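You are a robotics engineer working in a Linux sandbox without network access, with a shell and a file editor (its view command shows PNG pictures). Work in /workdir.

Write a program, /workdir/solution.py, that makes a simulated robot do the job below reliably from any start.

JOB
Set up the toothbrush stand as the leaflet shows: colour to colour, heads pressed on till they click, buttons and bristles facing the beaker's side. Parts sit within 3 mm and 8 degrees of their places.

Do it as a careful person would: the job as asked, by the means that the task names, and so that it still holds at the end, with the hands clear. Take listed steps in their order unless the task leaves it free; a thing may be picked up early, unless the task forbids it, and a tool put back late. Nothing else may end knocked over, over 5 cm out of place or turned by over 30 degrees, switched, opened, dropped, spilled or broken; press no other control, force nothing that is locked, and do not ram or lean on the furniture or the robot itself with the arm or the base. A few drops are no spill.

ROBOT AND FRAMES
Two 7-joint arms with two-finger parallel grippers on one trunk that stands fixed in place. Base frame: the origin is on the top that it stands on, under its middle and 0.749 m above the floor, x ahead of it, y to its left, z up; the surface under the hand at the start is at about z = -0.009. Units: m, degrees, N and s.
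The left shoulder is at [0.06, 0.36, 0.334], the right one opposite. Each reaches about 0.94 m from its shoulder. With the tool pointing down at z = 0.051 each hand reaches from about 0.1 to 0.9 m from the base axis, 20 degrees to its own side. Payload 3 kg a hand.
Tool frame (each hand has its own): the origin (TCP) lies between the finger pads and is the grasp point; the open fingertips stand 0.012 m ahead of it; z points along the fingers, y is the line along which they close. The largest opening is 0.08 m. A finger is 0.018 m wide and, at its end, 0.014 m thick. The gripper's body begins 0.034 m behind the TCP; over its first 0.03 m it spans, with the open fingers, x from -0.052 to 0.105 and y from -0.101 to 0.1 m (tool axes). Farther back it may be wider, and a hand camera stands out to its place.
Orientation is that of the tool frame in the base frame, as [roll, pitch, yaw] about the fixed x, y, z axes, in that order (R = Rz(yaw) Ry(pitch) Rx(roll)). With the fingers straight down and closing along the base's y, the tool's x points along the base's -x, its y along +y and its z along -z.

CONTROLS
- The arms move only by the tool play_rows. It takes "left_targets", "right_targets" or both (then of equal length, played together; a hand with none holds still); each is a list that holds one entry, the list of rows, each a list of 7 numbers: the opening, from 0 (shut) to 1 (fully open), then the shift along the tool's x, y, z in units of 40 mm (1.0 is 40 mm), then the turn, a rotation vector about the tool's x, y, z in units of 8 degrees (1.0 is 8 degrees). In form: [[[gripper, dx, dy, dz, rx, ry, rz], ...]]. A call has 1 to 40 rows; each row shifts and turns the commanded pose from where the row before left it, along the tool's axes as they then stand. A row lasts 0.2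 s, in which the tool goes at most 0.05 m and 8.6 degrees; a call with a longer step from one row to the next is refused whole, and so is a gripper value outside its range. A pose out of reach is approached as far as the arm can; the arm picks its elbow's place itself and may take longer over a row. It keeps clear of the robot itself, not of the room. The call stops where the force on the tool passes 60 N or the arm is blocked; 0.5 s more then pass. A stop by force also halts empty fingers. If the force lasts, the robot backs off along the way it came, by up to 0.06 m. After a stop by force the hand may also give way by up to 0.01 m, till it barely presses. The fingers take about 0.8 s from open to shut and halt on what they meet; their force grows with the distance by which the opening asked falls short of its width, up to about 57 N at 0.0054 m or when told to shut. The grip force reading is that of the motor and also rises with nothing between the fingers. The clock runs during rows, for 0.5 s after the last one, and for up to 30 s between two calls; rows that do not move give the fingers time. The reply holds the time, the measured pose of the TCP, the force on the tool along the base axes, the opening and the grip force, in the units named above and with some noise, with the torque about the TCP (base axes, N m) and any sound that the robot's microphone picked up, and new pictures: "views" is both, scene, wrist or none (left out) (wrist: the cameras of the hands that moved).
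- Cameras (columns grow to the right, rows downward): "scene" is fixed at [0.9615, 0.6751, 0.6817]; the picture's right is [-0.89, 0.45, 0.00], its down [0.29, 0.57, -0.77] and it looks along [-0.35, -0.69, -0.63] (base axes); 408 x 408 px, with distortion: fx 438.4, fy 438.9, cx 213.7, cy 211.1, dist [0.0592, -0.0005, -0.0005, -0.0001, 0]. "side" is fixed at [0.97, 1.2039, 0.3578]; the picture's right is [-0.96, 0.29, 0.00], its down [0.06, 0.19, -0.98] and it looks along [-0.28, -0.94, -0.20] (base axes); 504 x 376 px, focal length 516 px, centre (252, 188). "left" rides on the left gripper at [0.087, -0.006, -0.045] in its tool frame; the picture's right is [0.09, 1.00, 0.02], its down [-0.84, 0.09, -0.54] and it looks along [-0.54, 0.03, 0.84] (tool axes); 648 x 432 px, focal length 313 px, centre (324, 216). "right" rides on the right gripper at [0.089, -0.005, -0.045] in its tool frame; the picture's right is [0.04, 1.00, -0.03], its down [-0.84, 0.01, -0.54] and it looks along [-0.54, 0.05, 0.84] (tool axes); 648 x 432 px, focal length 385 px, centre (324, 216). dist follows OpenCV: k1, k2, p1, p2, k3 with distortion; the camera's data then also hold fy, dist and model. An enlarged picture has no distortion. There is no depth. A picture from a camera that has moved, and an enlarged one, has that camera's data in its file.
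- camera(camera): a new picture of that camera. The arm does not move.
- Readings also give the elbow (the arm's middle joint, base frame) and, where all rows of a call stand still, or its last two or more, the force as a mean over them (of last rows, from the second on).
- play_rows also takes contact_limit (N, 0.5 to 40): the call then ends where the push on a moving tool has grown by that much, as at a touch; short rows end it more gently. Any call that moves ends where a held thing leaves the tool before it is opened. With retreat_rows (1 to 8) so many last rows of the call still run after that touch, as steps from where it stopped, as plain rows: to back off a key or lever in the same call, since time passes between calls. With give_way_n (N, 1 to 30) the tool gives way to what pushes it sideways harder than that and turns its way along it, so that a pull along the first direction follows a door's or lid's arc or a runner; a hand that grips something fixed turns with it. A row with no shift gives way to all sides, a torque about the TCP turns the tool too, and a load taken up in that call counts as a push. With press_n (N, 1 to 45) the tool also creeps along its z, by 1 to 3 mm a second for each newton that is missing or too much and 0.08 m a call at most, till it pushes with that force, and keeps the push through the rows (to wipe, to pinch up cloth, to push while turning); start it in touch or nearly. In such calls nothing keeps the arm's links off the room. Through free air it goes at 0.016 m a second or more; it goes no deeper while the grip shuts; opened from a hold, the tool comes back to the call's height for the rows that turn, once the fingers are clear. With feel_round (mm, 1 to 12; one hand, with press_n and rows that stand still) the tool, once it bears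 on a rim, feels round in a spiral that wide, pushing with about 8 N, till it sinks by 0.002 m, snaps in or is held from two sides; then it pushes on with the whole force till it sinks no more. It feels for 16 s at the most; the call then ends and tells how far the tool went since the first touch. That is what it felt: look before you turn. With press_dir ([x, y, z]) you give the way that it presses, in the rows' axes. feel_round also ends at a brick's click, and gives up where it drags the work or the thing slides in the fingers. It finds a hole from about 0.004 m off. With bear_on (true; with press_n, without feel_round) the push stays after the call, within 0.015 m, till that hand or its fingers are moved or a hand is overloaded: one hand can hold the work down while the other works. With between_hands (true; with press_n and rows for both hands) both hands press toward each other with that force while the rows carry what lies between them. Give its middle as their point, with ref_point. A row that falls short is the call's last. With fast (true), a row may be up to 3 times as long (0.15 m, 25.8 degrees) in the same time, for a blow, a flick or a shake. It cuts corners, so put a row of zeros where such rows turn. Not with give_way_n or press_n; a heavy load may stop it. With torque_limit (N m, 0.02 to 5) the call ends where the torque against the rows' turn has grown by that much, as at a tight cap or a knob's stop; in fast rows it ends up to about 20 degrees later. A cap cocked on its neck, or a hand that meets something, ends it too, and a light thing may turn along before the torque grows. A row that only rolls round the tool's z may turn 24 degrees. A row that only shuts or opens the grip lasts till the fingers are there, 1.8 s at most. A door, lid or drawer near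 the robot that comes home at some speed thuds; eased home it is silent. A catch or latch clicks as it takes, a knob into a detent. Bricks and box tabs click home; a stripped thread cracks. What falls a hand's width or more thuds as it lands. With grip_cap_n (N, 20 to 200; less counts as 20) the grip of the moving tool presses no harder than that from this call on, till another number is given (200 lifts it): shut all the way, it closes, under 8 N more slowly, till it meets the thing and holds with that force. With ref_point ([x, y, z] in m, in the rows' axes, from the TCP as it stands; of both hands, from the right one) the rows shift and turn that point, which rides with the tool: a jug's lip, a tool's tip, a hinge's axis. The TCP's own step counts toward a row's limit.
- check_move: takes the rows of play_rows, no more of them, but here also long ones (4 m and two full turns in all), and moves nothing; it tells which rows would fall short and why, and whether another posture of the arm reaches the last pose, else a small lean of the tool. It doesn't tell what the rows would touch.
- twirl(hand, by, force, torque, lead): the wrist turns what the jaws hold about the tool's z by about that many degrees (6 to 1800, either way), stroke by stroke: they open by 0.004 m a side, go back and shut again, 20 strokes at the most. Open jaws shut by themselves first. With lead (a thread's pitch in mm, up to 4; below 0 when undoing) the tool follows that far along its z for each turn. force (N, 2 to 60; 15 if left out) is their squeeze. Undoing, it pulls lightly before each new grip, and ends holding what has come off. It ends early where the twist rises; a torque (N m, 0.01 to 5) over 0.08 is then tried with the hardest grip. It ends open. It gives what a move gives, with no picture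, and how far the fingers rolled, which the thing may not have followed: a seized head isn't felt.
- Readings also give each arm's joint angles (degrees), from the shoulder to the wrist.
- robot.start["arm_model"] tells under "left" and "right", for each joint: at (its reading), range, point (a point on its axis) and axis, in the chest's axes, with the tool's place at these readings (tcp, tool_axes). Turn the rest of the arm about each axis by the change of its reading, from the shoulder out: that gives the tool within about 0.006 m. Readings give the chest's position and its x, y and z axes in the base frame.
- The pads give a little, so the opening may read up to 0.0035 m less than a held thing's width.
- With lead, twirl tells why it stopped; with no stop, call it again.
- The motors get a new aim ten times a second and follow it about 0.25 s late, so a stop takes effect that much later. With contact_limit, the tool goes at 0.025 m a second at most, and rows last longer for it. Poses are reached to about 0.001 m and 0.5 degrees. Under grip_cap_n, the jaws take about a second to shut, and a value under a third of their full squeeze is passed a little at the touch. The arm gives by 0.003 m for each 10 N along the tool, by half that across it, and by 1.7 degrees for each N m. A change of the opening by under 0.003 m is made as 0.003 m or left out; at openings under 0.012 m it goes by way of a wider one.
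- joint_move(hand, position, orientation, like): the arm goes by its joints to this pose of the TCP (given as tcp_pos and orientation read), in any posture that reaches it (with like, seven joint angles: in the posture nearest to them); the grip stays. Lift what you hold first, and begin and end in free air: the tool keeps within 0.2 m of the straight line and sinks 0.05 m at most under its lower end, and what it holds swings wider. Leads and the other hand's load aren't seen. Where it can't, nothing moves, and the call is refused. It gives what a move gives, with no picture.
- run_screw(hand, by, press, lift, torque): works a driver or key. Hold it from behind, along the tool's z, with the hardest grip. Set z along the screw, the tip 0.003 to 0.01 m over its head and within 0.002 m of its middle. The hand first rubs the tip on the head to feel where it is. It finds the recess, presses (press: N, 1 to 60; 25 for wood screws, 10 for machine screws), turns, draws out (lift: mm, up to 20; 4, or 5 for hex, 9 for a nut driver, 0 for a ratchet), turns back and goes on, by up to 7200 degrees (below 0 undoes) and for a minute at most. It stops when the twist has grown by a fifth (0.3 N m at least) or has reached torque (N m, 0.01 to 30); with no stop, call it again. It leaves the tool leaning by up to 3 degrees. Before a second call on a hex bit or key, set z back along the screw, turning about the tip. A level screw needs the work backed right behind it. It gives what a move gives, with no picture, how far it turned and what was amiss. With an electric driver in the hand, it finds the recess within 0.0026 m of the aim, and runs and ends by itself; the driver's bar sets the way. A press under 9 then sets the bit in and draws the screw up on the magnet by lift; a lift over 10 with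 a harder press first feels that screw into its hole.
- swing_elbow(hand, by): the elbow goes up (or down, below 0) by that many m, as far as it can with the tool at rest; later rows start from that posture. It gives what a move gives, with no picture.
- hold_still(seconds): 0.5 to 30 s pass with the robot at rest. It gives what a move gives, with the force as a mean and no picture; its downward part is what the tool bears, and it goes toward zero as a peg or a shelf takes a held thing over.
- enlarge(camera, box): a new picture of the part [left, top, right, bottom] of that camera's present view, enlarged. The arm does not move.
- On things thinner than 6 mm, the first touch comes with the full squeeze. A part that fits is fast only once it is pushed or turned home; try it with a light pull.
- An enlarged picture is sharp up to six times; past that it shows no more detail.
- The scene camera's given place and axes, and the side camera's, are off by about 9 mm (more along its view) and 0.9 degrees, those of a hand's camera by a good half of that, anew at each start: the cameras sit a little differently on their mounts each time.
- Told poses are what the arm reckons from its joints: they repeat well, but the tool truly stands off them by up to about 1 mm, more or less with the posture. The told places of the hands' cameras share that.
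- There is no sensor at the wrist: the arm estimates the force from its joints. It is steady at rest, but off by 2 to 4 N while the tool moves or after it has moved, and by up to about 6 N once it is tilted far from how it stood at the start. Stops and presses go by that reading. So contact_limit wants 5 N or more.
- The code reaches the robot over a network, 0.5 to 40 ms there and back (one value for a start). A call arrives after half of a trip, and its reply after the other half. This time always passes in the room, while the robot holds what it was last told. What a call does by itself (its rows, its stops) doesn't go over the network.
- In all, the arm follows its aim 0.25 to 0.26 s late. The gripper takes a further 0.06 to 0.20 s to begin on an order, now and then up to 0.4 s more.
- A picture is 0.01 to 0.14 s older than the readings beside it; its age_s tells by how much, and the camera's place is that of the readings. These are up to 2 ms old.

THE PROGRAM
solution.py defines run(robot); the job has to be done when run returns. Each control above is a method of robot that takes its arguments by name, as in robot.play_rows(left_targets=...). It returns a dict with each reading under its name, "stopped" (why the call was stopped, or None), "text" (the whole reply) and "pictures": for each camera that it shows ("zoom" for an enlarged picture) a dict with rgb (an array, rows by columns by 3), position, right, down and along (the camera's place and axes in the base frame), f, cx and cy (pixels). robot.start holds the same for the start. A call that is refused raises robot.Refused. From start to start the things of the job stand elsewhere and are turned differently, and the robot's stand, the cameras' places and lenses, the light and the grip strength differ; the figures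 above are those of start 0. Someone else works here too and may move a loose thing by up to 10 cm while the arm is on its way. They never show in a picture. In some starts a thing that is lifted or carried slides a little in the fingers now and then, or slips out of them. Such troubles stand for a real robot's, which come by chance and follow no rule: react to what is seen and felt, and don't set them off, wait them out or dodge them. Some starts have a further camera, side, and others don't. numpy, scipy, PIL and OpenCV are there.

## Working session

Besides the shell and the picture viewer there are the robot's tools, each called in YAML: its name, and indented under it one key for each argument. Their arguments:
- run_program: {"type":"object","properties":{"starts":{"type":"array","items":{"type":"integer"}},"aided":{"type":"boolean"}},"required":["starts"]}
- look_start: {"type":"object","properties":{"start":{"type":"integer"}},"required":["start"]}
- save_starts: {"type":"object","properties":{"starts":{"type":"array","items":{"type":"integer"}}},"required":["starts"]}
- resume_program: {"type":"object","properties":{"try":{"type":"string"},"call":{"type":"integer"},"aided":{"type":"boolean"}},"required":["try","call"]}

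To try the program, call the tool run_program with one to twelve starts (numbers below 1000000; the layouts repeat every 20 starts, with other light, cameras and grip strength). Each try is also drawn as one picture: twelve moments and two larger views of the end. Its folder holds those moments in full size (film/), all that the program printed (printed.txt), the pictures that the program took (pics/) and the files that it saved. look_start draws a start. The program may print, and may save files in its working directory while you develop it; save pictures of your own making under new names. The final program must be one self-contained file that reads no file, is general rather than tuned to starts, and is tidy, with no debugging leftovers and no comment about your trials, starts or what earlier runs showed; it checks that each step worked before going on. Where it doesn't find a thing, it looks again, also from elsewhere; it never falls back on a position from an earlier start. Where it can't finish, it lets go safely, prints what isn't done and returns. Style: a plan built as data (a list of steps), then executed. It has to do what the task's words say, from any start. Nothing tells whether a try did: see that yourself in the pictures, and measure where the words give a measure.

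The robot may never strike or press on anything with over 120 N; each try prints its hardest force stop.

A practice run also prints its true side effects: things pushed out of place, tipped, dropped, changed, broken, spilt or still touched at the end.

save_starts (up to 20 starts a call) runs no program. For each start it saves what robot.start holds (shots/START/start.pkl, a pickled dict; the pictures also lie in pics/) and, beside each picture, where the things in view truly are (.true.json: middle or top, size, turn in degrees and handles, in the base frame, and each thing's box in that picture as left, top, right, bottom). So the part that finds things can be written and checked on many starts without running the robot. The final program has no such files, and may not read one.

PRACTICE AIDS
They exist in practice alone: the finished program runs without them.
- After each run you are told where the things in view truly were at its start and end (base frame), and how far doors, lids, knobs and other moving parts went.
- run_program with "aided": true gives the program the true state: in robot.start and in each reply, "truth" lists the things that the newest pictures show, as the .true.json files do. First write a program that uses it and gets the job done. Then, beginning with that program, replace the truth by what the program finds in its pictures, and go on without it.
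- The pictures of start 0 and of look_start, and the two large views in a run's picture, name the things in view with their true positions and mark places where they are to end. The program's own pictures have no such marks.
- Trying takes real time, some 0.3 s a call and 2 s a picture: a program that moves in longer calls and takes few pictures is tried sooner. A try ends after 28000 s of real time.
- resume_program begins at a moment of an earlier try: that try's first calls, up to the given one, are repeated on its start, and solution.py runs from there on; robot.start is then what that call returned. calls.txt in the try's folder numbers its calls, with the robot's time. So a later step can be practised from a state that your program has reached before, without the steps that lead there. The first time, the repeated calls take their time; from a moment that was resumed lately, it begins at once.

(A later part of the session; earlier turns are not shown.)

```bash
cd /workdir && wc -l src/*.py && cat src/50_plan.py
```

```text
    97 src/00_head.py
   194 src/10_shapes.py
    14 src/15_body.py
   203 src/20_vision.py
   115 src/30_search.py
   362 src/35_scene.py
   188 src/40_hand.py
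   246 src/50_plan.py
   616 src/60_job.py
  2035 total


# ---------------------------------------------------------------- grasps and routes

Grasp = namedtuple("Grasp", "cost hand part hold opening")

# The turns about its axis after which a part looks the same, and the force to hold it with.
SYMMETRY = {"handle": 360, "ring": 15, "head": 360, "beaker": 15, "tube": 180}
SQUEEZE = {"handle": 200, "ring": 200, "head": 200, "beaker": 22, "tube": 20}
HOVER, TRIAL_SHIFT, RAKE_DEPTH = 0.06, 0.014, 0.004
BARRED = 100


def gaps(poses, points, boxes):
    """For each tool pose, how far the nearest point stays from the boxes; below zero if it is inside."""
    reach = np.abs(boxes).max() + 0.06
    points = points[np.all((points > poses[:, :3, 3].min(0) - reach) & (points < poses[:, :3, 3].max(0) + reach), 1)]
    middle, half = np.mean(boxes, 1)[..., None], np.diff(boxes, axis=1)[:, 0, :, None] / 2
    low, high = np.min(boxes, (0, 1)) - 0.04, np.max(boxes, (0, 1)) + 0.04
    found = []
    for pose in poses:
        local = (points - pose[:3, 3]) @ pose[:3, :3]
        local = local[np.all((local > low) & (local < high), 1)].T.copy()
        found.append((np.abs(local - middle) - half).max(1).min(initial=0.04))
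    return np.array(found)


def crowding(gap, wanted, least):
    """The cost of a gap: nothing from the wanted width on, barred under the least."""
    return BARRED * (gap < least) + 4 * (np.maximum(wanted - gap, 0) / (wanted - least)) ** 2


def finger_corners(opening):
    return np.concatenate([corners_of(box) for box in hand_boxes(opening)[[0, 3]]])


class Planner:
    """Chooses grasps, places, viewpoints and routes that keep the arms clear of the scene."""

    def __init__(self, scene, hands, reaches):
        self.scene, self.hands, self.reaches = scene, hands, reaches
        self.failed = []

    def arm_gaps(self, hand, poses):
        """How far the wrist and forearm stay from the table and the things on it."""
        wrist, forearm = hand.posture(poses)[:2]
        tree = cKDTree(np.r_[self.scene.things(hand.load), self.scene.ledges()][::3])
        return np.min([tree.query(wrist)[0] - 0.08, tree.query(wrist - 0.14 * forearm)[0] - 0.08,
                       wrist[:, 2] - self.scene.table - 0.08], 0)

    def arm_cost(self, hand, poses):
        strain = np.max([hand.strain(shift(z=z) @ poses) for z in (0, 0.08, 0.16)], 0)
        return BARRED * (strain > 1.1) + 1.5 * strain ** 2 + crowding(self.arm_gaps(hand, poses), 0.025, 0.0)

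    def room_cost(self, poses, opening, things):
        """The cost of the hand's nearness to things, ledges and the ground."""
        boxes = hand_boxes(opening)
        corners = np.concatenate([corners_of(box) for box in boxes[6:]])
        corners = np.array([carry(pose, corners) for pose in poses])
        return (crowding(gaps(poses, things, boxes), 8 * MM, 1.2 * MM)
                + crowding(gaps(poses, self.scene.ledges(), boxes), 4 * MM, 0.8 * MM)
                + crowding((corners[..., 2] - self.scene.ground(corners)).min(1), 9 * MM, 2 * MM))

    def sight_cost(self, hand, poses, points, things):
        """The cost of things that stand between the hand's camera and a point."""
        eyes = (poses @ hand.mount)[:, None, :3, 3]
        lines = eyes + np.linspace(0, 0.85, 30)[:, None] * (np.reshape(points, (-1, 1, 3)) - eyes)
        return 2 * ramp(cKDTree(things).query(lines, distance_upper_bound=0.02)[0].min(1), 0.016, 0.004)

    def approaches(self, part):
        """Ways to come at a part: (cost, height on it, turn about its axis, shift across the pads, lean from its axis)."""
        scale, kind = self.scene.scale, part.kind
        if part.lying():
            top = heading(part.pose[2, :2])
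            heights = {"handle": range(45, 110, 12), "ring": (4.5,), "head": (10, 17, 24, 44), "beaker": (35, 50, 62),
                       "tube": range(35, 100, 12)}[kind]
            return [(abs(lean - 62) / 25 + abs(z - np.median(heights)) / 30, z * scale, top + flip, 0, lean * sign)
                    for z in heights for lean in (45, 55, 65, 75, 90, 115) for flip, sign in ((0, 1), (180, -1))]
        z = {"handle": SHAFT_TOP * scale - 29.5 * MM, "ring": 4.5 * scale, "head": NECK_TOP * scale - 7 * MM,
             "beaker": 60 * scale, "tube": 124 * scale - 20 * MM}[kind]
        if self.scene.caught(part):
            inward = heading(self.scene.inward(self.scene.middle(part)) @ part.pose[:3, :3])
            return [(abs(a) / 20, z, inward + side + a, 0, 0) for side in (-90, 90) for a in range(-24, 25, 6)]
        leans = {"ring": (0, -12, 12, -24, 24, -35, 35), "beaker": (0, -12, 12), "tube": (0, -15, 15)}.get(kind, (0,))
        shifts = {"ring": (-5.5, -3, 3, 5.5), "head": (-4, 4)}.get(kind, ())
        slants = [(0, lean) for lean in leans] + [(x * MM, 0) for x in shifts]
        turns = np.arange(0.0, 360, 90 if kind == "tube" else 15)
        if SYMMETRY[kind] < 90 and self.scene.trays:
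            turns += heading((inverse(part.pose) @ self.scene.nearest_tray(part))[:3, 0])
        # Fingers that meet an oval handle or the rim of a brush askew tend to twist it.
        askew = {"handle": np.abs(np.sin(np.radians(2 * turns))), "head": np.isin(np.abs(wrap(turns, 180)), (15, 30, 45))}
        return [(abs(lean) / 20 + abs(x) * 150 + 1.6 * twist, z, a, x, lean)
                for a, twist in zip(turns, askew.get(kind, 0 * turns)) for x, lean in slants]

    def holds(self, part, without=()):
        """Ways to hold a part: their costs with the room that they need, the tool's poses in the part's frame, the openings."""
        skin, floor, found = part.shape.skin * self.scene.scale, self.scene.skin(part)[:, 2].min(), []
        for cost, z, a, x, lean in self.approaches(part):
            hold = shift(z=z) @ turn(z=a) @ shift(x) @ turn(y=lean) @ TOOL_DOWN
            local = carry(inverse(hold), skin)
            width = 2 * np.abs(local[(np.abs(local[:, 0]) < 11 * MM) & (local[:, 2] < 13 * MM), 1]).max()
            tips = carry(part.pose @ hold, finger_corners(width + 7 * MM))
            hold = shift(*max(floor + 1.5 * MM - tips[:, 2].min(), 0) * part.pose[2, :3]) @ hold
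            held = self.thickness(part, inverse(hold)) > (0.75 * width if part.lying() else 0)
            cost += BARRED * (not held or gaps(hold[None], skin, hand_boxes(width)[6:])[0] < 2 * MM)
            found += [(cost, hold, width + 7 * MM), (cost + 1.5, hold, width + 3.5 * MM)]
        costs, holds, openings = (np.array(v) for v in zip(*found))
        things = self.scene.things(part, *without)
        pinched = things if self.scene.caught(part) else np.r_[things, self.scene.ledges()]
        for opening in np.unique(openings.round(4)):
            alike = openings.round(4) == opening
            costs[alike] += self.room_cost(part.pose @ holds[alike], opening, things)
            between = np.array([[(-9 * MM, -opening / 2, 0), (9 * MM, opening / 2, FINGERTIP)]])
            costs[alike] += BARRED * (gaps(part.pose @ holds[alike], pinched, between) < 0)
        if self.scene.caught(part):
            levered = np.array([self.levering(part, pose)[-1] for pose in part.pose @ holds])
            for aside in (0 * UP, -TRIAL_SHIFT * self.scene.inward(self.scene.middle(part))):
                costs += crowding(gaps(shift(*aside) @ levered, things, hand_boxes(openings[0])), 10 * MM, 4 * MM)
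        return costs, holds, openings

    def levering(self, ring, pose):
        """Tool poses that tilt slowly over the fingertip that is in the tray."""
        side = np.sign(self.scene.inward(self.scene.middle(ring)) @ pose[:3, 1])
        pivot = shift(0, 0.0145 * side, FINGERTIP)
        return [pose @ pivot @ turn(x=angle * side) @ inverse(pivot) for angle in np.r_[0:3:0.5, 3:15:0.08]]

    def cornered(self, part):
        """Whether a part is a ring beside which a tray's rims leave no room for the fingers."""
        return part.kind == "ring" and part.tilt() < 10 and self.holds(part, self.scene.known())[0].min() >= BARRED

    def rakes(self, ring, without=()):
        """As holds, for ways to set a corner of a fingertip in a ring's hole."""
        hole = shift(z=ring.shape.height * self.scene.scale - RAKE_DEPTH)
        holds = np.array([hole @ turn(z=a) @ TOOL_DOWN @ turn(24 * side, 35) @ shift(9 * MM, -54 * MM * side, -FINGERTIP)
                          for a in range(0, 360, 15) for side in (-1, 1)])
        costs = self.room_cost(ring.pose @ holds, FULL_OPENING, self.scene.things(ring, *without))
        return costs, holds, np.full(len(holds), FULL_OPENING)

    def open_ground(self, ring):
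        """The pose near a ring in which it has most room, as a list of one."""
        tree = cKDTree(np.r_[self.scene.things(ring), self.scene.ledges()][:, :2])
        way = max(circle(0.025, 0, 24), key=lambda way: tree.query(ring.pose[:2, 3] + np.outer((0.3, 0.6, 1), way[:2]))[0].sum())
        return (shift(*way) @ ring.pose)[None]

    def thickness(self, part, held):
        """How thick a part is between the pads."""
        local = carry(held, part.shape.skin * self.scene.scale)
        between = local[(np.abs(local[:, 0]) < 8 * MM) & (np.abs(local[:, 2] - 3 * MM) < 7.5 * MM), 1]
        return np.ptp(between) if len(between) else 0.0

    def seats(self, part):
        return np.array([self.scene.seat(part) @ turn(z=a) for a in range(0, 360, SYMMETRY[part.kind])])

    def spots(self, part, lying=False):
        """Poses in which a part could stand on the bare table, well away from everything, or lie with its top to an arm.

        A ring on its edge is to be left aslant, so that it drops flat.
        """
        spots = self.scene.spots
        for points, room in ((self.scene.things(part), 0.11), (self.scene.ledges(), 0.04)):
            spots = spots[cKDTree(points[:, :2]).query(spots[:, :2])[0] > room]
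        spots = spots[self.scene.ground(spots) == self.scene.table]
        if not lying:
            return np.reshape([shift(*spot) @ turn(z=a) for spot in spots for a in range(0, 360, 30)], (-1, 4, 4))
        slant = (part.tilt() - 45) * unit(np.cross(part.pose[:3, 2], UP)) * (part.kind == "ring")
        rest = turn(*slant) @ part.pose
        rest = shift(*-self.scene.middle(part, rest)[:2], -self.scene.skin(part, rest)[:, 2].min()) @ rest
        return np.reshape([shift(*spot) @ turn(z=heading(hand.shoulder - spot) - heading(rest[:3, 2])) @ rest
                           for spot in spots for hand in self.hands if 0.42 < distance(spot[:2], hand.shoulder[:2]) < 0.75],
                          (-1, 4, 4))

    def goal(self, hand, part, hold, opening, goals):
        """The easiest of the goals for a part held in that way, with its cost."""
        if not len(goals):
            return BARRED, None
        poses = goals @ hold
        way = 2 * distance(goals[:, :3, 3], part.pose[:3, 3])
        way += np.abs(hand.posture(poses)[3] - hand.posture(part.pose @ hold)[3]) / 400
        best = np.argsort(way + 1.5 * hand.strain(poses) ** 2)[:40]
        carrier = self.scene.parts.get(("handle", part.colour)), self.scene.parts.get(("ring", part.colour))
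        things = self.scene.things(part, *[other for other in carrier if other and other.seated])
        cost = (way[best] + self.arm_cost(hand, poses[best]) + self.room_cost(poses[best], opening, things)
                + self.sight_cost(hand, shift(z=0.04) @ poses[best], goals[best, :3, 3] + 0.03 * UP, things))
        cost += BARRED * (carry(poses[0], finger_corners(opening))[:, 2].min() < self.scene.table - 0.5 * MM)
        return cost.min(), goals[best[np.argmin(cost)]]

    def grasp(self, part, goals, hands=None, without=(), raking=False):
        """The best way to take a part to one of the goals, or None."""
        def route(hold, goal):
            return [shift(z=z) @ pose @ hold for pose in (part.pose, goal) for z in (0.15, 0, 0.15)]

        costs, holds, openings = (self.rakes if raking else self.holds)(part, without)
        things, poses = self.scene.things(part, *without), part.pose @ holds
        for failed in self.failed:
            costs += 1.5 * (turns_between(poses, failed) < 10) * (distance(poses[:, :3, 3], failed[:3, 3]) < 0.01)
        options = []
        for hand in hands or self.hands:
            own = (costs + self.arm_cost(hand, poses) + max(0.0, -3 * hand.side * part.pose[1, 3])
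                   + self.sight_cost(hand, poses @ shift(z=-HOVER), self.scene.middle(part), things))
            if hands:
                own += turns_between(poses, hand.aim) > 10
            options += [Grasp(cost, hand, part, hold, opening) for cost, hold, opening in zip(own, holds, openings)]
        best = None
        for option in sorted(options, key=lambda option: option.cost):
            if option.cost >= (best.cost - 0.6 if best else BARRED):
                break
            cost, goal = self.goal(option.hand, part, option.hold, option.opening, goals)
            if option.cost + cost < (best.cost if best else BARRED) and self.reaches(option.hand, route(option.hold, goal)):
                best = option._replace(cost=option.cost + cost)
        return best

    def blockers(self, part, goals):
        """The fewest loose parts that have to go before a part can be taken."""
        blockers = [other for other in self.scene.known(part) if not other.seated]
        blockers.sort(key=lambda other: distance(self.scene.skin(other)[:, :2], self.scene.middle(part)[:2]).min())
        del blockers[6:]
        if not self.grasp(part, goals, without=blockers):
            return []
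        for other in blockers[::-1]:
            if self.grasp(part, goals, without=[one for one in blockers if one is not other]):
                blockers.remove(other)
        return blockers

    def boxes(self, hand):
        """Boxes round a hand and what it holds."""
        boxes = hand_boxes(max(hand.width, hand.opening))
        if not hand.load:
            return boxes
        skin = self.scene.skin(hand.load, hand.held)
        return np.r_[boxes, [[skin.min(0), skin.max(0)]]]

    def route(self, hand, target):
        """A way to the target that bends round the shoulder and rises just high enough to clear everything."""
        boxes = self.boxes(hand)
        corners = np.concatenate([corners_of(box) for box in boxes])
        points = np.r_[self.scene.things(hand.load), self.scene.ledges()]
        radius = min(0.45, *[distance(pose[:2, 3], hand.shoulder[:2]) for pose in (hand.aim, target)])
        for level in min(hand.aim[2, 3], target[2, 3]) + np.arange(0, 0.4, 0.02):
            ends = [shift(z=max(level - pose[2, 3], 0)) @ pose for pose in (hand.aim, target)]
            crossing = np.array(hand.path(ends, 0.035)[len(hand.path(ends[:1], 0.035)) - 1:])
            outward = crossing[:, :2, 3] - hand.shoulder[:2]
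            crossing[:, :2, 3] += unit(outward) * np.maximum(radius - distance(outward, 0), 0)[:, None]
            lowest = min(carry(pose, corners)[:, 2].min() for pose in crossing)
            if min(gaps(crossing, points, boxes).min(), lowest - self.scene.table) > 0.025 and self.arm_gaps(hand, crossing).min() > 0:
                break
        return [ends[0], *crossing, ends[1], target]
```

```bash
cd /workdir && cat src/60_job.py
```

```text
# ---------------------------------------------------------------- the job

Step = namedtuple("Step", "action kind colour", defaults=(None, None))

PLAN = ([Step("measure_stand"), Step("survey")]
        + [Step("fit", "handle", colour) for colour in COLOURS] + [Step("inspect", "handle")]
        + [Step("fit", "ring", colour) for colour in COLOURS]
        + [Step("fit", "head", colour) for colour in COLOURS]
        + [Step("fit", "beaker"), Step("fit", "tube"), Step("inspect")])
ATTEMPTS = 12

# Viewpoints: the bearing from the arm's own direction, the dip below the level and the distance.
STAND_VIEWS = ((80, 55, 0.34), (20, 85, 0.5), (-50, 50, 0.42), (-110, 55, 0.34), (0, 62, 0.28))
SEARCH_VIEWS = ((-165, 58, 0.42), (-80, 58, 0.42), (70, 58, 0.42), (-5, 70, 0.42))


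class Job:
    """Carries out the plan's steps."""

    def __init__(self, robot):
        self.hands = [Hand(robot, "left"), Hand(robot, "right")]
        self.parts = {(step.kind, step.colour): Part(step.kind, step.colour) for step in PLAN if step.action == "fit"}
        self.scene = self.planner = self.attempted = None
        self.troubles = Setback, robot.Refused, np.linalg.LinAlgError
        self.finished, self.clicked, self.attempts, self.setbacks = set(), set(), Counter(), Counter()
        self.overviews, self.searches = [], 0

    # Moving about

    def route(self, hand, target):
        if self.planner:
            return self.planner.route(hand, target)
        level = max(hand.aim[2, 3], target[2, 3], 0.3)
        return [shift(z=level - pose[2, 3]) @ pose for pose in (hand.aim, target)] + [target]

    def travel(self, hand, target):
        if not hand.load and abs(hand.joints[2]) > 100 or not hand.reaches(*self.route(hand, target)):
            note("detour", hand.joints)
            self.park(hand)
            if not hand.reaches(*self.route(hand, target)):
                raise Setback(f"the {hand.name} arm does not reach")
        hand.move(*self.route(hand, target))

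    def park(self, hand):
        """Takes the hand up and to its side, with the arm in an easy posture."""
        place = shift(0.45, 0.47 * hand.side, 0.43) @ TOOL_DOWN
        if distance(hand.aim[:3, 3], place[:3, 3]) < 0.01:
            return
        route = self.route(hand, place)
        if hand.reaches(*route):
            hand.move(*route)
        else:
            with suppress(Setback):
                hand.move(shift(z=max(0.3 - hand.aim[2, 3], 0)) @ hand.aim)
        if distance(hand.aim[:3, 3], place[:3, 3]) > 0.01 or np.abs(hand.joints[[2, 4]]).max() > 45:
            note("unwind", hand.joints)
            hand.unwind(place)

    def use(self, hand):
        """Makes room for one hand to work."""
        for other in self.hands:
            if other is not hand:
                self.park(other)

    def reaches(self, hand, route):
        self.use(hand)
        return hand.reaches(*route)

    def nearest_hand(self, place):
        return min(self.hands, key=lambda hand: abs(distance(hand.shoulder[:2], place[:2]) - 0.45))

    def face(self, hand, target, bearing, dip, reach):
        """Points the camera at a target from about that side, as far as the arm finds it easy."""
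        changes = grid(range(-180, 180, 15), (-15, -8, 0, 8, 15), (0, 0.06, 0.12))
        poses = np.array([hand.facing(target, reach + r, bearing + b, dip + d) for b, d, r in changes])
        cost = np.abs(changes) @ (1 / 40, 1 / 15, 10) + 3 * hand.strain(poses) ** 2 + 50 * (poses[:, 2, 3] < 0.2)
        if self.planner:
            cost += 50 * (self.planner.arm_gaps(hand, poses) < 0.02)
        if not hand.load:
            hand.opening = FULL_OPENING
        for pose in poses[np.argsort(cost)[:40]]:
            clear = not self.scene or gaps(pose[None], self.scene.things(hand.load), self.planner.boxes(hand))[0] > 0.03
            route = clear and self.route(hand, pose)
            if route and hand.reaches(*route):
                return hand.move(*route)
        raise Setback(f"the {hand.name} arm finds no viewpoint")

    def look_round(self, hand, target, viewpoints, *framing):
        self.use(hand)
        views = []
        for bearing, dip, reach in viewpoints:
            self.face(hand, target, heading(target - hand.shoulder) + bearing * hand.side, dip, reach)
            views.append(hand.picture(*framing))
        return views

    # Finding things

    def measure_stand(self, step, attempt):
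        """Finds the stand, and uses it to learn the parts' size and how the cameras sit."""
        self.overviews = []
        for hand in self.hands:
            place = np.array([0.46 + 0.05 * (attempt % 3 - (attempt > 0)), 0.24 * hand.side, 0])
            self.travel(hand, hand.facing(place, 0.56, -12 * attempt * hand.side, 82))
            self.overviews.append(hand.picture())
        found = find_stand(self.overviews, 0.022)
        if not found:
            raise Setback("the stand is not in sight")
        (stand, scale), sightings, touches = found, [], []
        for hand in self.hands:
            viewpoints = [(bearing + 7 * attempt, dip, reach) for bearing, dip, reach in STAND_VIEWS]
            views = self.look_round(hand, stand[:3, 3], viewpoints, carry(stand, border(*STAND_HALF) * scale), 0.02)
            sightings.append(sight_stand(views, stand, scale))
            if len(sightings[-1]) < 4:
                raise Setback("the stand is not seen clearly")
            stand, scale, _ = calibrate(sightings, touches, stand, scale)
            spot = shift(*carry(stand, np.array([25, 5, 0]) * scale) + FINGERTIP * UP) @ TOOL_DOWN
            touches.append(self.touch(hand, spot))
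            hand.opening = FULL_OPENING
            hand.move(shift(z=0.05) @ spot)
            sightings[-1] += sight_stand([hand.picture()], stand, scale)
            hand.move(shift(z=0.2) @ spot)
        stand, scale, corrections = calibrate(sightings, touches, stand, scale)
        well = carry(stand, (circle(10, -8) + (*WELLS["beaker"][:2], 0)) * scale)
        for hand, correction, triples, overview in zip(self.hands, corrections, sightings, self.overviews):
            hand.tune(correction, [overview] + [triple[0] for triple in triples], well)
        self.scene = Scene(self.parts, stand, scale, [triple[0] for triple in sum(sightings, [])] + self.overviews)
        self.scene.find_leaflet(self.overviews)
        self.scene.find_trays(self.overviews)
        self.scene.find_table(self.overviews)
        self.planner = Planner(self.scene, self.hands, self.reaches)

    def touch(self, hand, pose):
        """The height at which the fingertips meet a surface, which is expected at that pose."""
        hand.opening = SHUT
        hand.move(shift(z=0.2) @ pose, shift(z=0.01) @ pose)
        for _ in range(3):
            if 0 < hand.feel(shift(z=-0.012) @ pose, 0.002) < 0.016:
                height = hand.pose[2, 3] - FINGERTIP
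                hand.move(shift(z=0.01) @ pose)
                return height
        raise Setback("the stand's top is not felt where it was seen")

    def search(self, place, thorough):
        """Looks at a place from four sides, a little differently each time."""
        hand = self.nearest_hand(place)
        target = np.r_[place[:2], self.scene.table + 0.03]
        self.searches += thorough
        viewpoints = [(bearing + wrap(35 * self.searches, 90), dip, reach) for bearing, dip, reach in SEARCH_VIEWS]
        views = self.look_round(hand, target, viewpoints)
        if not thorough:
            self.overviews += views
            self.scene.find_leaflet(self.overviews)
            self.scene.find_table(self.overviews)
        self.scene.find_trays(views)
        showing = [view for view in views if view.shows(view.project(carry(self.scene.stand, self.scene.top))).mean() > 0.7]
        if len(showing) > 1:
            self.scene.follow_stand(showing)
        self.scene.search(views, target, hand.picture, thorough)

    def look_for_stand(self, hand):
        if not self.scene.follow_stand(self.look_round(hand, self.scene.stand[:3, 3], SEARCH_VIEWS)):
            raise Setback("the stand is not in sight")

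    def survey(self, step, attempt):
        """Looks over both sides of the stand, and then for whatever is still missing."""
        for side in (-1, 1):
            beside = carry(self.scene.stand, (0, 0.28 * side, 0))
            trays = [tray[:3, 3] for tray in self.scene.trays if distance(tray[:3, 3], beside) < 0.22]
            self.search((trays + [beside])[0], attempt > 0)
        self.overviews = []
        missing = [part for part in self.parts.values() if part.pose is None]
        if missing:
            self.look_for(*missing)

    def look_for(self, *parts):
        """Searches where the parts were last seen, then all over the table; returns whether they were found."""
        places = [carry(self.scene.stand, (0, y, 0)) for y in (0.3, -0.3, 0)]
        last = parts[0].last
        for place in places if last is None else [last] + sorted(places, key=lambda place: distance(place, last)):
            self.search(place, True)
            if all(part.pose is not None for part in parts):
                return True
        for (kind, colour), part in self.parts.items():
            self.attempts[Step("fit", kind, colour)] += ATTEMPTS // 3 * (part.pose is None)
        return False

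    def look_at(self, hand, part, spread):
        """Measures a part from where the hand is; returns the view."""
        view = hand.picture(self.scene.skin(part), 0.012)
        self.scene.cover([view], part)
        pose, share = self.scene.measure(part, part.pose, [view], spread, 0.002, 8)
        likeness = self.scene.likeness(part, pose, [view])
        note("look", part, "%.2f %.2f" % (share, likeness), (pose[:3, 3] - part.pose[:3, 3]) * 1e3, turn_of(inverse(part.pose) @ pose))
        if share < 0.5 or likeness < 0.1:
            part.lose()
            raise Setback(f"the {part} is not where it was")
        part.pose = pose
        return view

    # Handling

    def approach(self, grasp, goals, raking=False):
        """Brings the hand close to a part after a last look at it; returns the grasp that then seems best."""
        hand, part = grasp.hand, grasp.part
        self.use(hand)
        lean = 4 if part.tilt() > 3 or part.kind == "ring" else 0.5
        for _ in range(3):
            hand.opening, self.attempted = grasp.opening, part.pose @ grasp.hold
            self.travel(hand, self.attempted @ shift(z=-HOVER))
            view = self.look_at(hand, part, [0.002, 0.002, 0.001, lean, lean, 6 if SYMMETRY[part.kind] > 90 else 0.01])
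            self.scene.settle(part, view)
            grasp = self.planner.grasp(part, goals, [hand], raking=raking)
            if not grasp:
                raise Setback(f"there is no room to take the {part}")
            hand.opening, pose = grasp.opening, part.pose @ grasp.hold
            if turns_between(pose, hand.aim) < 10:
                break
        else:
            self.travel(hand, pose @ shift(z=-HOVER))
        note("pick", part, hand.name, "%.1f" % grasp.cost, pose[:3, 3] * 1e3, "lean %.0f" % angle_between(-pose[:3, 2], UP), "turn %.0f" % heading(grasp.hold[:3, 0]), "open %.1f" % (grasp.opening * 1e3))
        hand.move(pose @ shift(z=-HOVER), pose @ shift(z=-0.045), step=0.008)
        return grasp

    def pick(self, grasp, goals):
        """Takes hold of a part."""
        _, hand, part, hold, opening = self.approach(grasp, goals)
        pose, caught = part.pose @ hold, self.scene.caught(part)
        short = hand.feel(pose, 0.005)
        if short > 2.5 * MM and hand.feel(pose) > 2.5 * MM:
            hand.move(pose @ shift(z=-HOVER), step=0.015)
            part.lose()
            raise Setback(f"something is in the way of the {part}")
        if caught:
            hand.feel(shift(z=-0.012) @ pose, 0.002)
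        elif short:
            hand.move(hand.aim @ shift(z=-MM))
        stopped = hand.set_jaws(0, grip_cap_n=SQUEEZE[part.kind])
        hand.load, hand.held, hand.release, hand.clicked = part, inverse(hand.pose) @ part.pose, opening, False
        hand.held = shift(y=-(hand.held @ hold)[1, 3]) @ hand.held
        excess = hand.width - self.planner.thickness(part, inverse(hold))
        note("gripped %.1f of %.1f" % (hand.width * 1e3, (hand.width - excess) * 1e3), "%.1f" % (short * 1e3), stopped or "")
        if stopped or not -4.8 < excess / MM < (0.4 if part.kind == "ring" and not caught else 2.2):
            self.let_go(hand)
            part.lose()
            raise Setback(f"the fingers do not hold the {part} alone")

    def rake(self, ring):
        """Draws a ring into the open with the corner of a fingertip."""
        goals = self.planner.open_ground(ring)
        grasp = self.planner.grasp(ring, goals, raking=True)
        if not grasp:
            ring.lose()
            raise Setback(f"there is no way to reach the {ring}")
        _, hand, _, hold, _ = self.approach(grasp, goals, raking=True)
        hand.move(shift(z=0.012) @ ring.pose @ hold, shift(z=0.006) @ ring.pose @ hold, step=0.006)
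        hand.feel(shift(z=-0.003) @ ring.pose @ hold, 0.001)
        way = shift(*goals[0, :2, 3] - ring.pose[:2, 3])
        hand.edge(shift(z=0.5 * MM) @ hand.aim, way @ shift(z=0.5 * MM) @ hand.aim)
        hand.move(hand.aim, shift(z=0.012) @ hand.aim, hand.aim @ shift(z=-HOVER), step=0.006)
        ring.pose = way @ ring.pose
        self.scene.settle(ring, self.look_at(hand, ring, [0.003, 0.003, 0.001, 2, 2, 0.01]))

    def lift(self, hand):
        hand.move(shift(z=0.03) @ hand.aim, step=0.01)

    def lever(self, hand):
        """Eases the held ring up a tray's rim while a fingertip keeps the tray down; lets go of it unless it has come free.

        It is free if that fingertip, set down farther out, lands on the rim: the tray has not come along.
        """
        ring, outward = hand.load, -TRIAL_SHIFT * self.scene.inward(self.scene.middle(hand.load))
        stroke = self.planner.levering(ring, hand.aim)
        hand.press(12, stroke)
        note("levered", hand.pose[:3, 3] * 1e3, hand.force, hand.reply[f"{hand.name}_wrist_torque"], hand.width)
        hand.ease()
        levered = min(stroke, key=lambda pose: turns_between(pose, hand.aim))
        over, beside = shift(z=0.012) @ levered, shift(*outward) @ shift(z=0.012) @ levered
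        if hand.width > 0.015:
            hand.edge(over, beside)
            free = all(hand.feel(shift(z=-depth) @ beside, 0.002) for depth in (0.009, 0.01))
            note("  trial", free, hand.pose[2, 3] - levered[2, 3], hand.width)
            if free and hand.width > 0.015:
                return True
            hand.edge(beside, over, levered)
        hand.load = None
        hand.set_jaws(hand.release + 0.003)
        hand.edge(shift(z=0.002) @ hand.aim, shift(z=0.004) @ stroke[0], shift(z=0.02) @ stroke[0])
        hand.move(stroke[0] @ shift(z=-HOVER), step=0.015)
        return False

    def let_go(self, hand):
        hand.load.pose, hand.load = hand.pose @ hand.held, None
< truncated lines 295-312 >
...held = pose, inverse(hand.pose) @ pose
        return view

    def look_at_seat(self, hand, shaken=False):
        """Measures the held part and, in the same view, the stand or handle that is to take it; returns whether that is seen."""
        part, scene = hand.load, self.scene
        mouth = carry(scene.seat(part), circle(0.02 if part.kind in STATIONS else 0.05, -0.015))
        view = self.look_in_hand(hand, mouth, shaken=shaken)
        if part.kind in STATIONS:
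            handle = self.parts["handle", part.colour]
            scene.cover([view], handle)
            pose, share = scene.fit(handle, handle.pose, [view], [0.001, 0.001, 0.0004, 0.1, 0.1, 0.1], 0.002, 4)
            note("  handle %.2f" % share, (pose[:3, 3] - handle.pose[:3, 3]) * 1e3)
            handle.pose = pose if share > 0.45 else handle.pose
        else:
            view.hide(scene.things())
            pose, share = fit_stand(view, scene.stand, scene.scale, [0.001, 0.001, 1e-5, 1e-3, 1e-3, 0.2], 0.002, 0)
            note("  stand %.2f" % share, (pose[:3, 3] - scene.stand[:3, 3]) * 1e3)
            scene.stand = pose if share > 0.45 else scene.stand
        return share > 0.45

    def carry_to_seat(self, hand, height):
        """Brings the held part over its seat and looks at both; returns the turn about its axis with which it is to go in."""
        part = hand.load
        for first in (True, False, False):
            cost, goal = self.planner.goal(hand, part, inverse(hand.held), hand.release, self.planner.seats(part))
            if cost > BARRED + 15:
                break
            spin = inverse(self.scene.seat(part)) @ goal
            self.travel(hand, shift(z=height) @ goal @ inverse(hand.held))
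            if not self.look_at_seat(hand) and first:
                self.look_for_stand(hand)
            elif turns_between(goal @ inverse(hand.held), hand.aim) < 10:
                return spin
        raise Setback(f"the {part} has shifted in the fingers")

    def lower_into_seat(self, hand):
        """Lines the held part up with its seat and lowers it till it rests there."""
        part, scene = hand.load, self.scene
        travel = (SHAFT_TOP - STATIONS[part.kind] if part.kind in STATIONS else DEPTHS[part.kind]) * scene.scale
        entered = travel - 3 * MM if part.kind == "head" else 2.5 * MM
        spin = self.carry_to_seat(hand, travel + 0.02)

        def over(height, aside=(0, 0)):
            return shift(*aside, height) @ scene.seat(part) @ spin @ inverse(hand.held)

        for aside in MM * np.array([(0, 0), (0, 0), (1.5, 0), (-1.5, 0), (0, 1.5), (0, -1.5)]):
            hand.move(over(travel + 0.016, aside), over(travel + 0.005, aside), step=0.005)
            for _ in range(2):
                hand.feel(over(-0.008, aside))
                offset = inverse(scene.seat(part)) @ hand.pose @ hand.held
                note("  lowered", offset[:3, 3] * 1e3, hand.force)
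                if offset[2, 3] < entered:
                    return
            hand.move(over(travel + 0.02), step=0.006)
            self.look_at_seat(hand, shaken=True)
        raise Setback(f"the {part} does not go into its place")

    def straighten(self, hand):
        """Turns a held head, and with it the handle that it is on, till both face the right way equally well."""
        head, handle = hand.load, self.parts["handle", hand.load.colour]
        back = turn(z=-(self.spin(head, head.pose) + self.spin(handle, handle.pose)) / 2)
        hand.edge(head.pose @ back @ inverse(head.pose) @ hand.aim)
        handle.pose = handle.pose @ back

    def press_home(self, hand):
        """Presses a head on, harder and harder till it clicks."""
        hand.clicked |= hand.load in self.clicked
        for force, rows in ((20, 11), (33, 9), (45, 13)):
            if not hand.clicked:
                hand.press(force, [hand.aim] * rows)
        for _ in range(3):
            sunk = (hand.pose @ hand.held - self.scene.seat(hand.load))[2, 3] < -3 * MM
            if not hand.clicked and not sunk and hand.force[2] < 52:
                hand.play(hand.path([hand.aim @ shift(z=0.002)] * 3, 0.001))
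        note("  pressed", hand.force[2], hand.clicked, (inverse(self.scene.seat(hand.load)) @ hand.pose @ hand.held)[:3, 3] * 1e3)
        if hand.clicked:
            self.clicked.add(hand.load)
        hand.ease()

    def set_down(self, hand, lying=False):
        """Stands or lays the held part on a bare place of the table."""
        part = hand.load
        part.pose = hand.pose @ hand.held
        goal = self.planner.goal(hand, part, inverse(hand.held), hand.release, self.planner.spots(part, lying))[1]
        if goal is None:
            raise Setback(f"there is no room to set the {part} down")
        self.travel(hand, shift(z=0.04) @ goal @ inverse(hand.held))
        with suppress(Setback):
            self.look_in_hand(hand, shaken=True)
            hand.move(shift(z=0.035) @ goal @ inverse(hand.held), step=0.008)
        for _ in range(2):
            hand.feel(shift(z=goal[2, 3] - (hand.aim @ hand.held)[2, 3] - 0.008) @ hand.aim, 0.0025)
            if (hand.pose @ hand.held - goal)[2, 3] < 1.5 * MM:
                break
        if part.kind == "head" and hand.held[2, 2] < -0.98:
            # Loosened fingers slide down the neck first, lest the brush hang on one of them.
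            hand.set_jaws(0.0125)
            hand.edge(*[hand.aim @ shift(z=0.003)] * 2)
            hand.held = shift(z=-0.003) @ hand.held
        self.let_go(hand)

    def spin(self, part, pose):
        """By how much a part in that pose is turned from the way it is to face."""
        period = SYMMETRY[part.kind]
        return wrap(heading((inverse(self.scene.stand) @ pose)[:3, 0]), period) if period > 90 else 0.0

    def sits(self, part, pose):
        """Whether a part in that pose is down in its seat, which then centres it, and faces the right way."""
        offset, spin = inverse(self.scene.seat(part)) @ pose, self.spin(part, pose)
        tilt = angle_between(pose[:3, 2], UP)
        note("sits", part, offset[:3, 3] * 1e3, "%.1f %.1f" % (spin, tilt))
        return np.hypot(*offset[:2, 3]) < 8 * MM and -6 < offset[2, 3] / MM < 3.5 and abs(spin) < 6 and tilt < 6

    # The steps

    def fit(self, step, attempt):
        """Puts a part in its place."""
        part = self.parts[step.kind, step.colour]
        if any(hand.load for hand in self.hands):
            raise Setback("a hand is not free")
        if part.kind == "head":
            self.choose_head(part)
        if part.pose is None and not self.look_for(part):
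            raise Setback(f"the {part} is not found")
        if part.kind != "head" and self.sits(part, part.pose):
            part.seated = True
            return
        ready = not (part.lying() and part.kind in STATIONS or self.scene.caught(part))
        grasp = ready and self.planner.grasp(part, self.planner.seats(part))
        if not grasp:
            self.make_ready(part)
            return
        hand, on_shaft = grasp.hand, self.on_shaft(part, part)
        self.pick(grasp, self.planner.seats(part))
        if on_shaft:
            self.straighten(hand)
        else:
            self.lift(hand)
            self.lower_into_seat(hand)
        if part.kind == "head":
            self.press_home(hand)
        self.let_go(hand)
        part.pose = upright(part.pose)
        if part in self.clicked:
            part.pose[2, 3] = self.scene.seat(part)[2, 3]
        self.look_at(hand, part, [0.001, 0.001, 0.002, 0.5, 0.5, 4])
        if part.kind == "head" and not (on_shaft or part in self.clicked):
            raise Setback(f"the {part} has not clicked")
        if not self.sits(part, part.pose):
            raise Setback(f"the {part} does not sit right")
        part.seated = True

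    def on_shaft(self, head, part):
        """Whether a head is already on the shaft that is to take that part."""
        return head.kind == "head" and distance(head.pose[:3, 3], self.scene.seat(part)[:3, 3]) < 0.03

    def choose_head(self, part):
        """The heads are all alike: makes the easiest one this step's part."""
        def effort(head):
            grasp = not head.lying() and self.planner.grasp(head, self.planner.seats(part))
            return not self.on_shaft(head, part), grasp.cost if grasp else np.inf, head.tilt()

        loose = [other for other in self.scene.known() if other.kind == "head" and not other.seated and other not in self.clicked]
        if loose and part not in self.clicked:
            part.swap(min(loose, key=effort))

    def make_ready(self, part):
        """Stands a lying part up or turns it so that this can be done, or takes away a neighbour that is in the way."""
        candidates = sorted(self.scene.riders(part), key=lambda rider: self.planner.holds(rider)[0].min()) or [part]
        for other in candidates:
            if self.planner.cornered(other):
                self.rake(other)
                return
            for lying in (False, True)[:1 + other.lying()]:
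                spots = self.planner.spots(other, lying)
                grasp = self.planner.grasp(other, spots)
                if grasp:
                    self.set_aside(grasp, spots, lying)
                    return
            candidates += [one for one in self.planner.blockers(other, spots) if one not in candidates]
        part.lose()
        raise Setback(f"there is no way to take the {part}")

    def set_aside(self, grasp, spots, lying):
        hand, part = grasp.hand, grasp.part
        note("setting aside", part, lying)
        caught, fallen = self.scene.caught(part), part.lying()
        self.pick(grasp, spots)
        if not caught or self.lever(hand):
            self.lift(hand)
            self.set_down(hand, lying)
        if caught or fallen:
            part.lose()
            self.look_for(part)
        else:
            self.look_at(hand, part, [0.002, 0.002, 0.001, 2, 2, 8])

    def inspect(self, step, attempt):
        """Looks at the stand from the front and checks the parts that have been put in."""
        scene = self.scene
        target = scene.on_stand((-20, 0, 70))
        hand = self.nearest_hand(target)
        self.use(hand)
        seated = [part for part in scene.known() if part.seated]
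        views = []
        for bearing in (150, 210):
            self.face(hand, target, heading(scene.stand[:3, 0]) + bearing, 48, 0.3)
            views.append(hand.picture(np.concatenate([scene.on_stand(border(*STAND_HALF)), *map(scene.skin, seated)]), 0.01))
        if not scene.follow_stand(views):
            self.look_for_stand(hand)
            raise Setback("the stand was moved")
        for part in seated:
            scene.cover(views, part)
            showing = scene.shown(part, part.pose, views)
            if not showing or scene.carries(part):
                continue
            pose, share = scene.measure(part, part.pose, showing, [0.002, 0.002, 0.002, 1, 1, 8], 0.003, 3)
            seen = share > 0.4 and scene.likeness(part, pose, showing) > 0.1
            note("inspect", part, "%.2f %.2f" % (share, scene.likeness(part, pose, showing)), len(showing), self.sits(part, pose))
            if seen and self.sits(part, pose):
                continue
            part.pose, part.seated = pose, False
            if part.kind in STATIONS and self.parts["head", part.colour] in seated:
                self.attempts[Step("fit", part.kind, part.colour)] = ATTEMPTS
            elif not seen:
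                part.lose()
        if not all(part.seated for part in seated):
            raise Setback("a part is out of place")

    def recover(self, hand):
        """Lifts a hand clear, and sets down what it still holds."""
        part = hand.load
        if part:
            part.pose = hand.pose @ hand.held
            hand.set_jaws(0)
            slid = [shift(z=z) @ hand.held for z in np.arange(0, 0.05, 0.002)]
            fitting = [held for held in slid if abs(self.planner.thickness(part, held) - MM - hand.width) < 3.5 * MM]
            hand.held = (fitting + slid)[0]
            if hand.empty():
                hand.load = None
                part.lose()
        if hand.aim[2, 3] < 0.22:
            hand.move(shift(z=HOVER) @ hand.aim, step=0.015)
        if hand.load:
            self.set_down(hand, part.lying())
            part.lose()

    def done(self, step):
        return self.parts[step.kind, step.colour].seated if step.action == "fit" else step in self.finished

    def possible(self, step):
        before = {"ring": "handle", "head": "ring"}.get(step.kind)
        ready = step is PLAN[0] or self.scene and (not before or self.parts[before, step.colour].seated)
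        return ready and self.attempts[step] < ATTEMPTS

    def effort(self, step):
        """How hard a step looks among those for the other colours."""
        part = self.parts.get((step.kind, step.colour))
        if step.action != "fit" or step.kind not in ("handle", "ring") or part.pose is None:
            return 0
        return max(self.planner.holds(part)[0].min(), 1) + self.attempts[step] + 3 * self.scene.caught(part)

    def execute(self, plan):
        """Works through the steps in their order, the easiest colour first; returns those that could not be done."""
        while True:
            open_steps = [step for step in plan if not self.done(step)]
            possible = list(filter(self.possible, open_steps))
            if not possible:
                return open_steps
            step = min((step for step in possible if step[:2] == possible[0][:2]), key=self.effort)
            note("STEP", *step, self.attempts[step], self.hands[0].reply["clock"], self.hands[1].reply["clock"])
            self.attempted = None
            try:
                getattr(self, step.action)(step, self.attempts[step])
                self.finished.add(step)
                self.attempts[step] += 0.5
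            except self.troubles as setback:
                self.setbacks[str(setback)] += 1
                note("SETBACK", setback)
                if self.attempted is not None:
                    self.planner.failed.append(self.attempted)
                for hand in self.hands:
                    with suppress(*self.troubles):
                        self.recover(hand)
                self.attempts[step] += 1

    def finish(self):
        """Leaves both hands empty and clear of the work."""
        for hand in self.hands:
            for action in (self.recover, self.recover, self.park):
                with suppress(*self.troubles):
                    action(hand)


def run(robot):
    job = Job(robot)
    undone = job.execute(PLAN)
    job.finish()
    for setback, count in job.setbacks.items():
        print(f"Setback ({count}x): {setback}.")
    for step in undone:
        print("Not done:", *filter(None, step))
    if not undone:
        print("The toothbrush stand is set up.")
```

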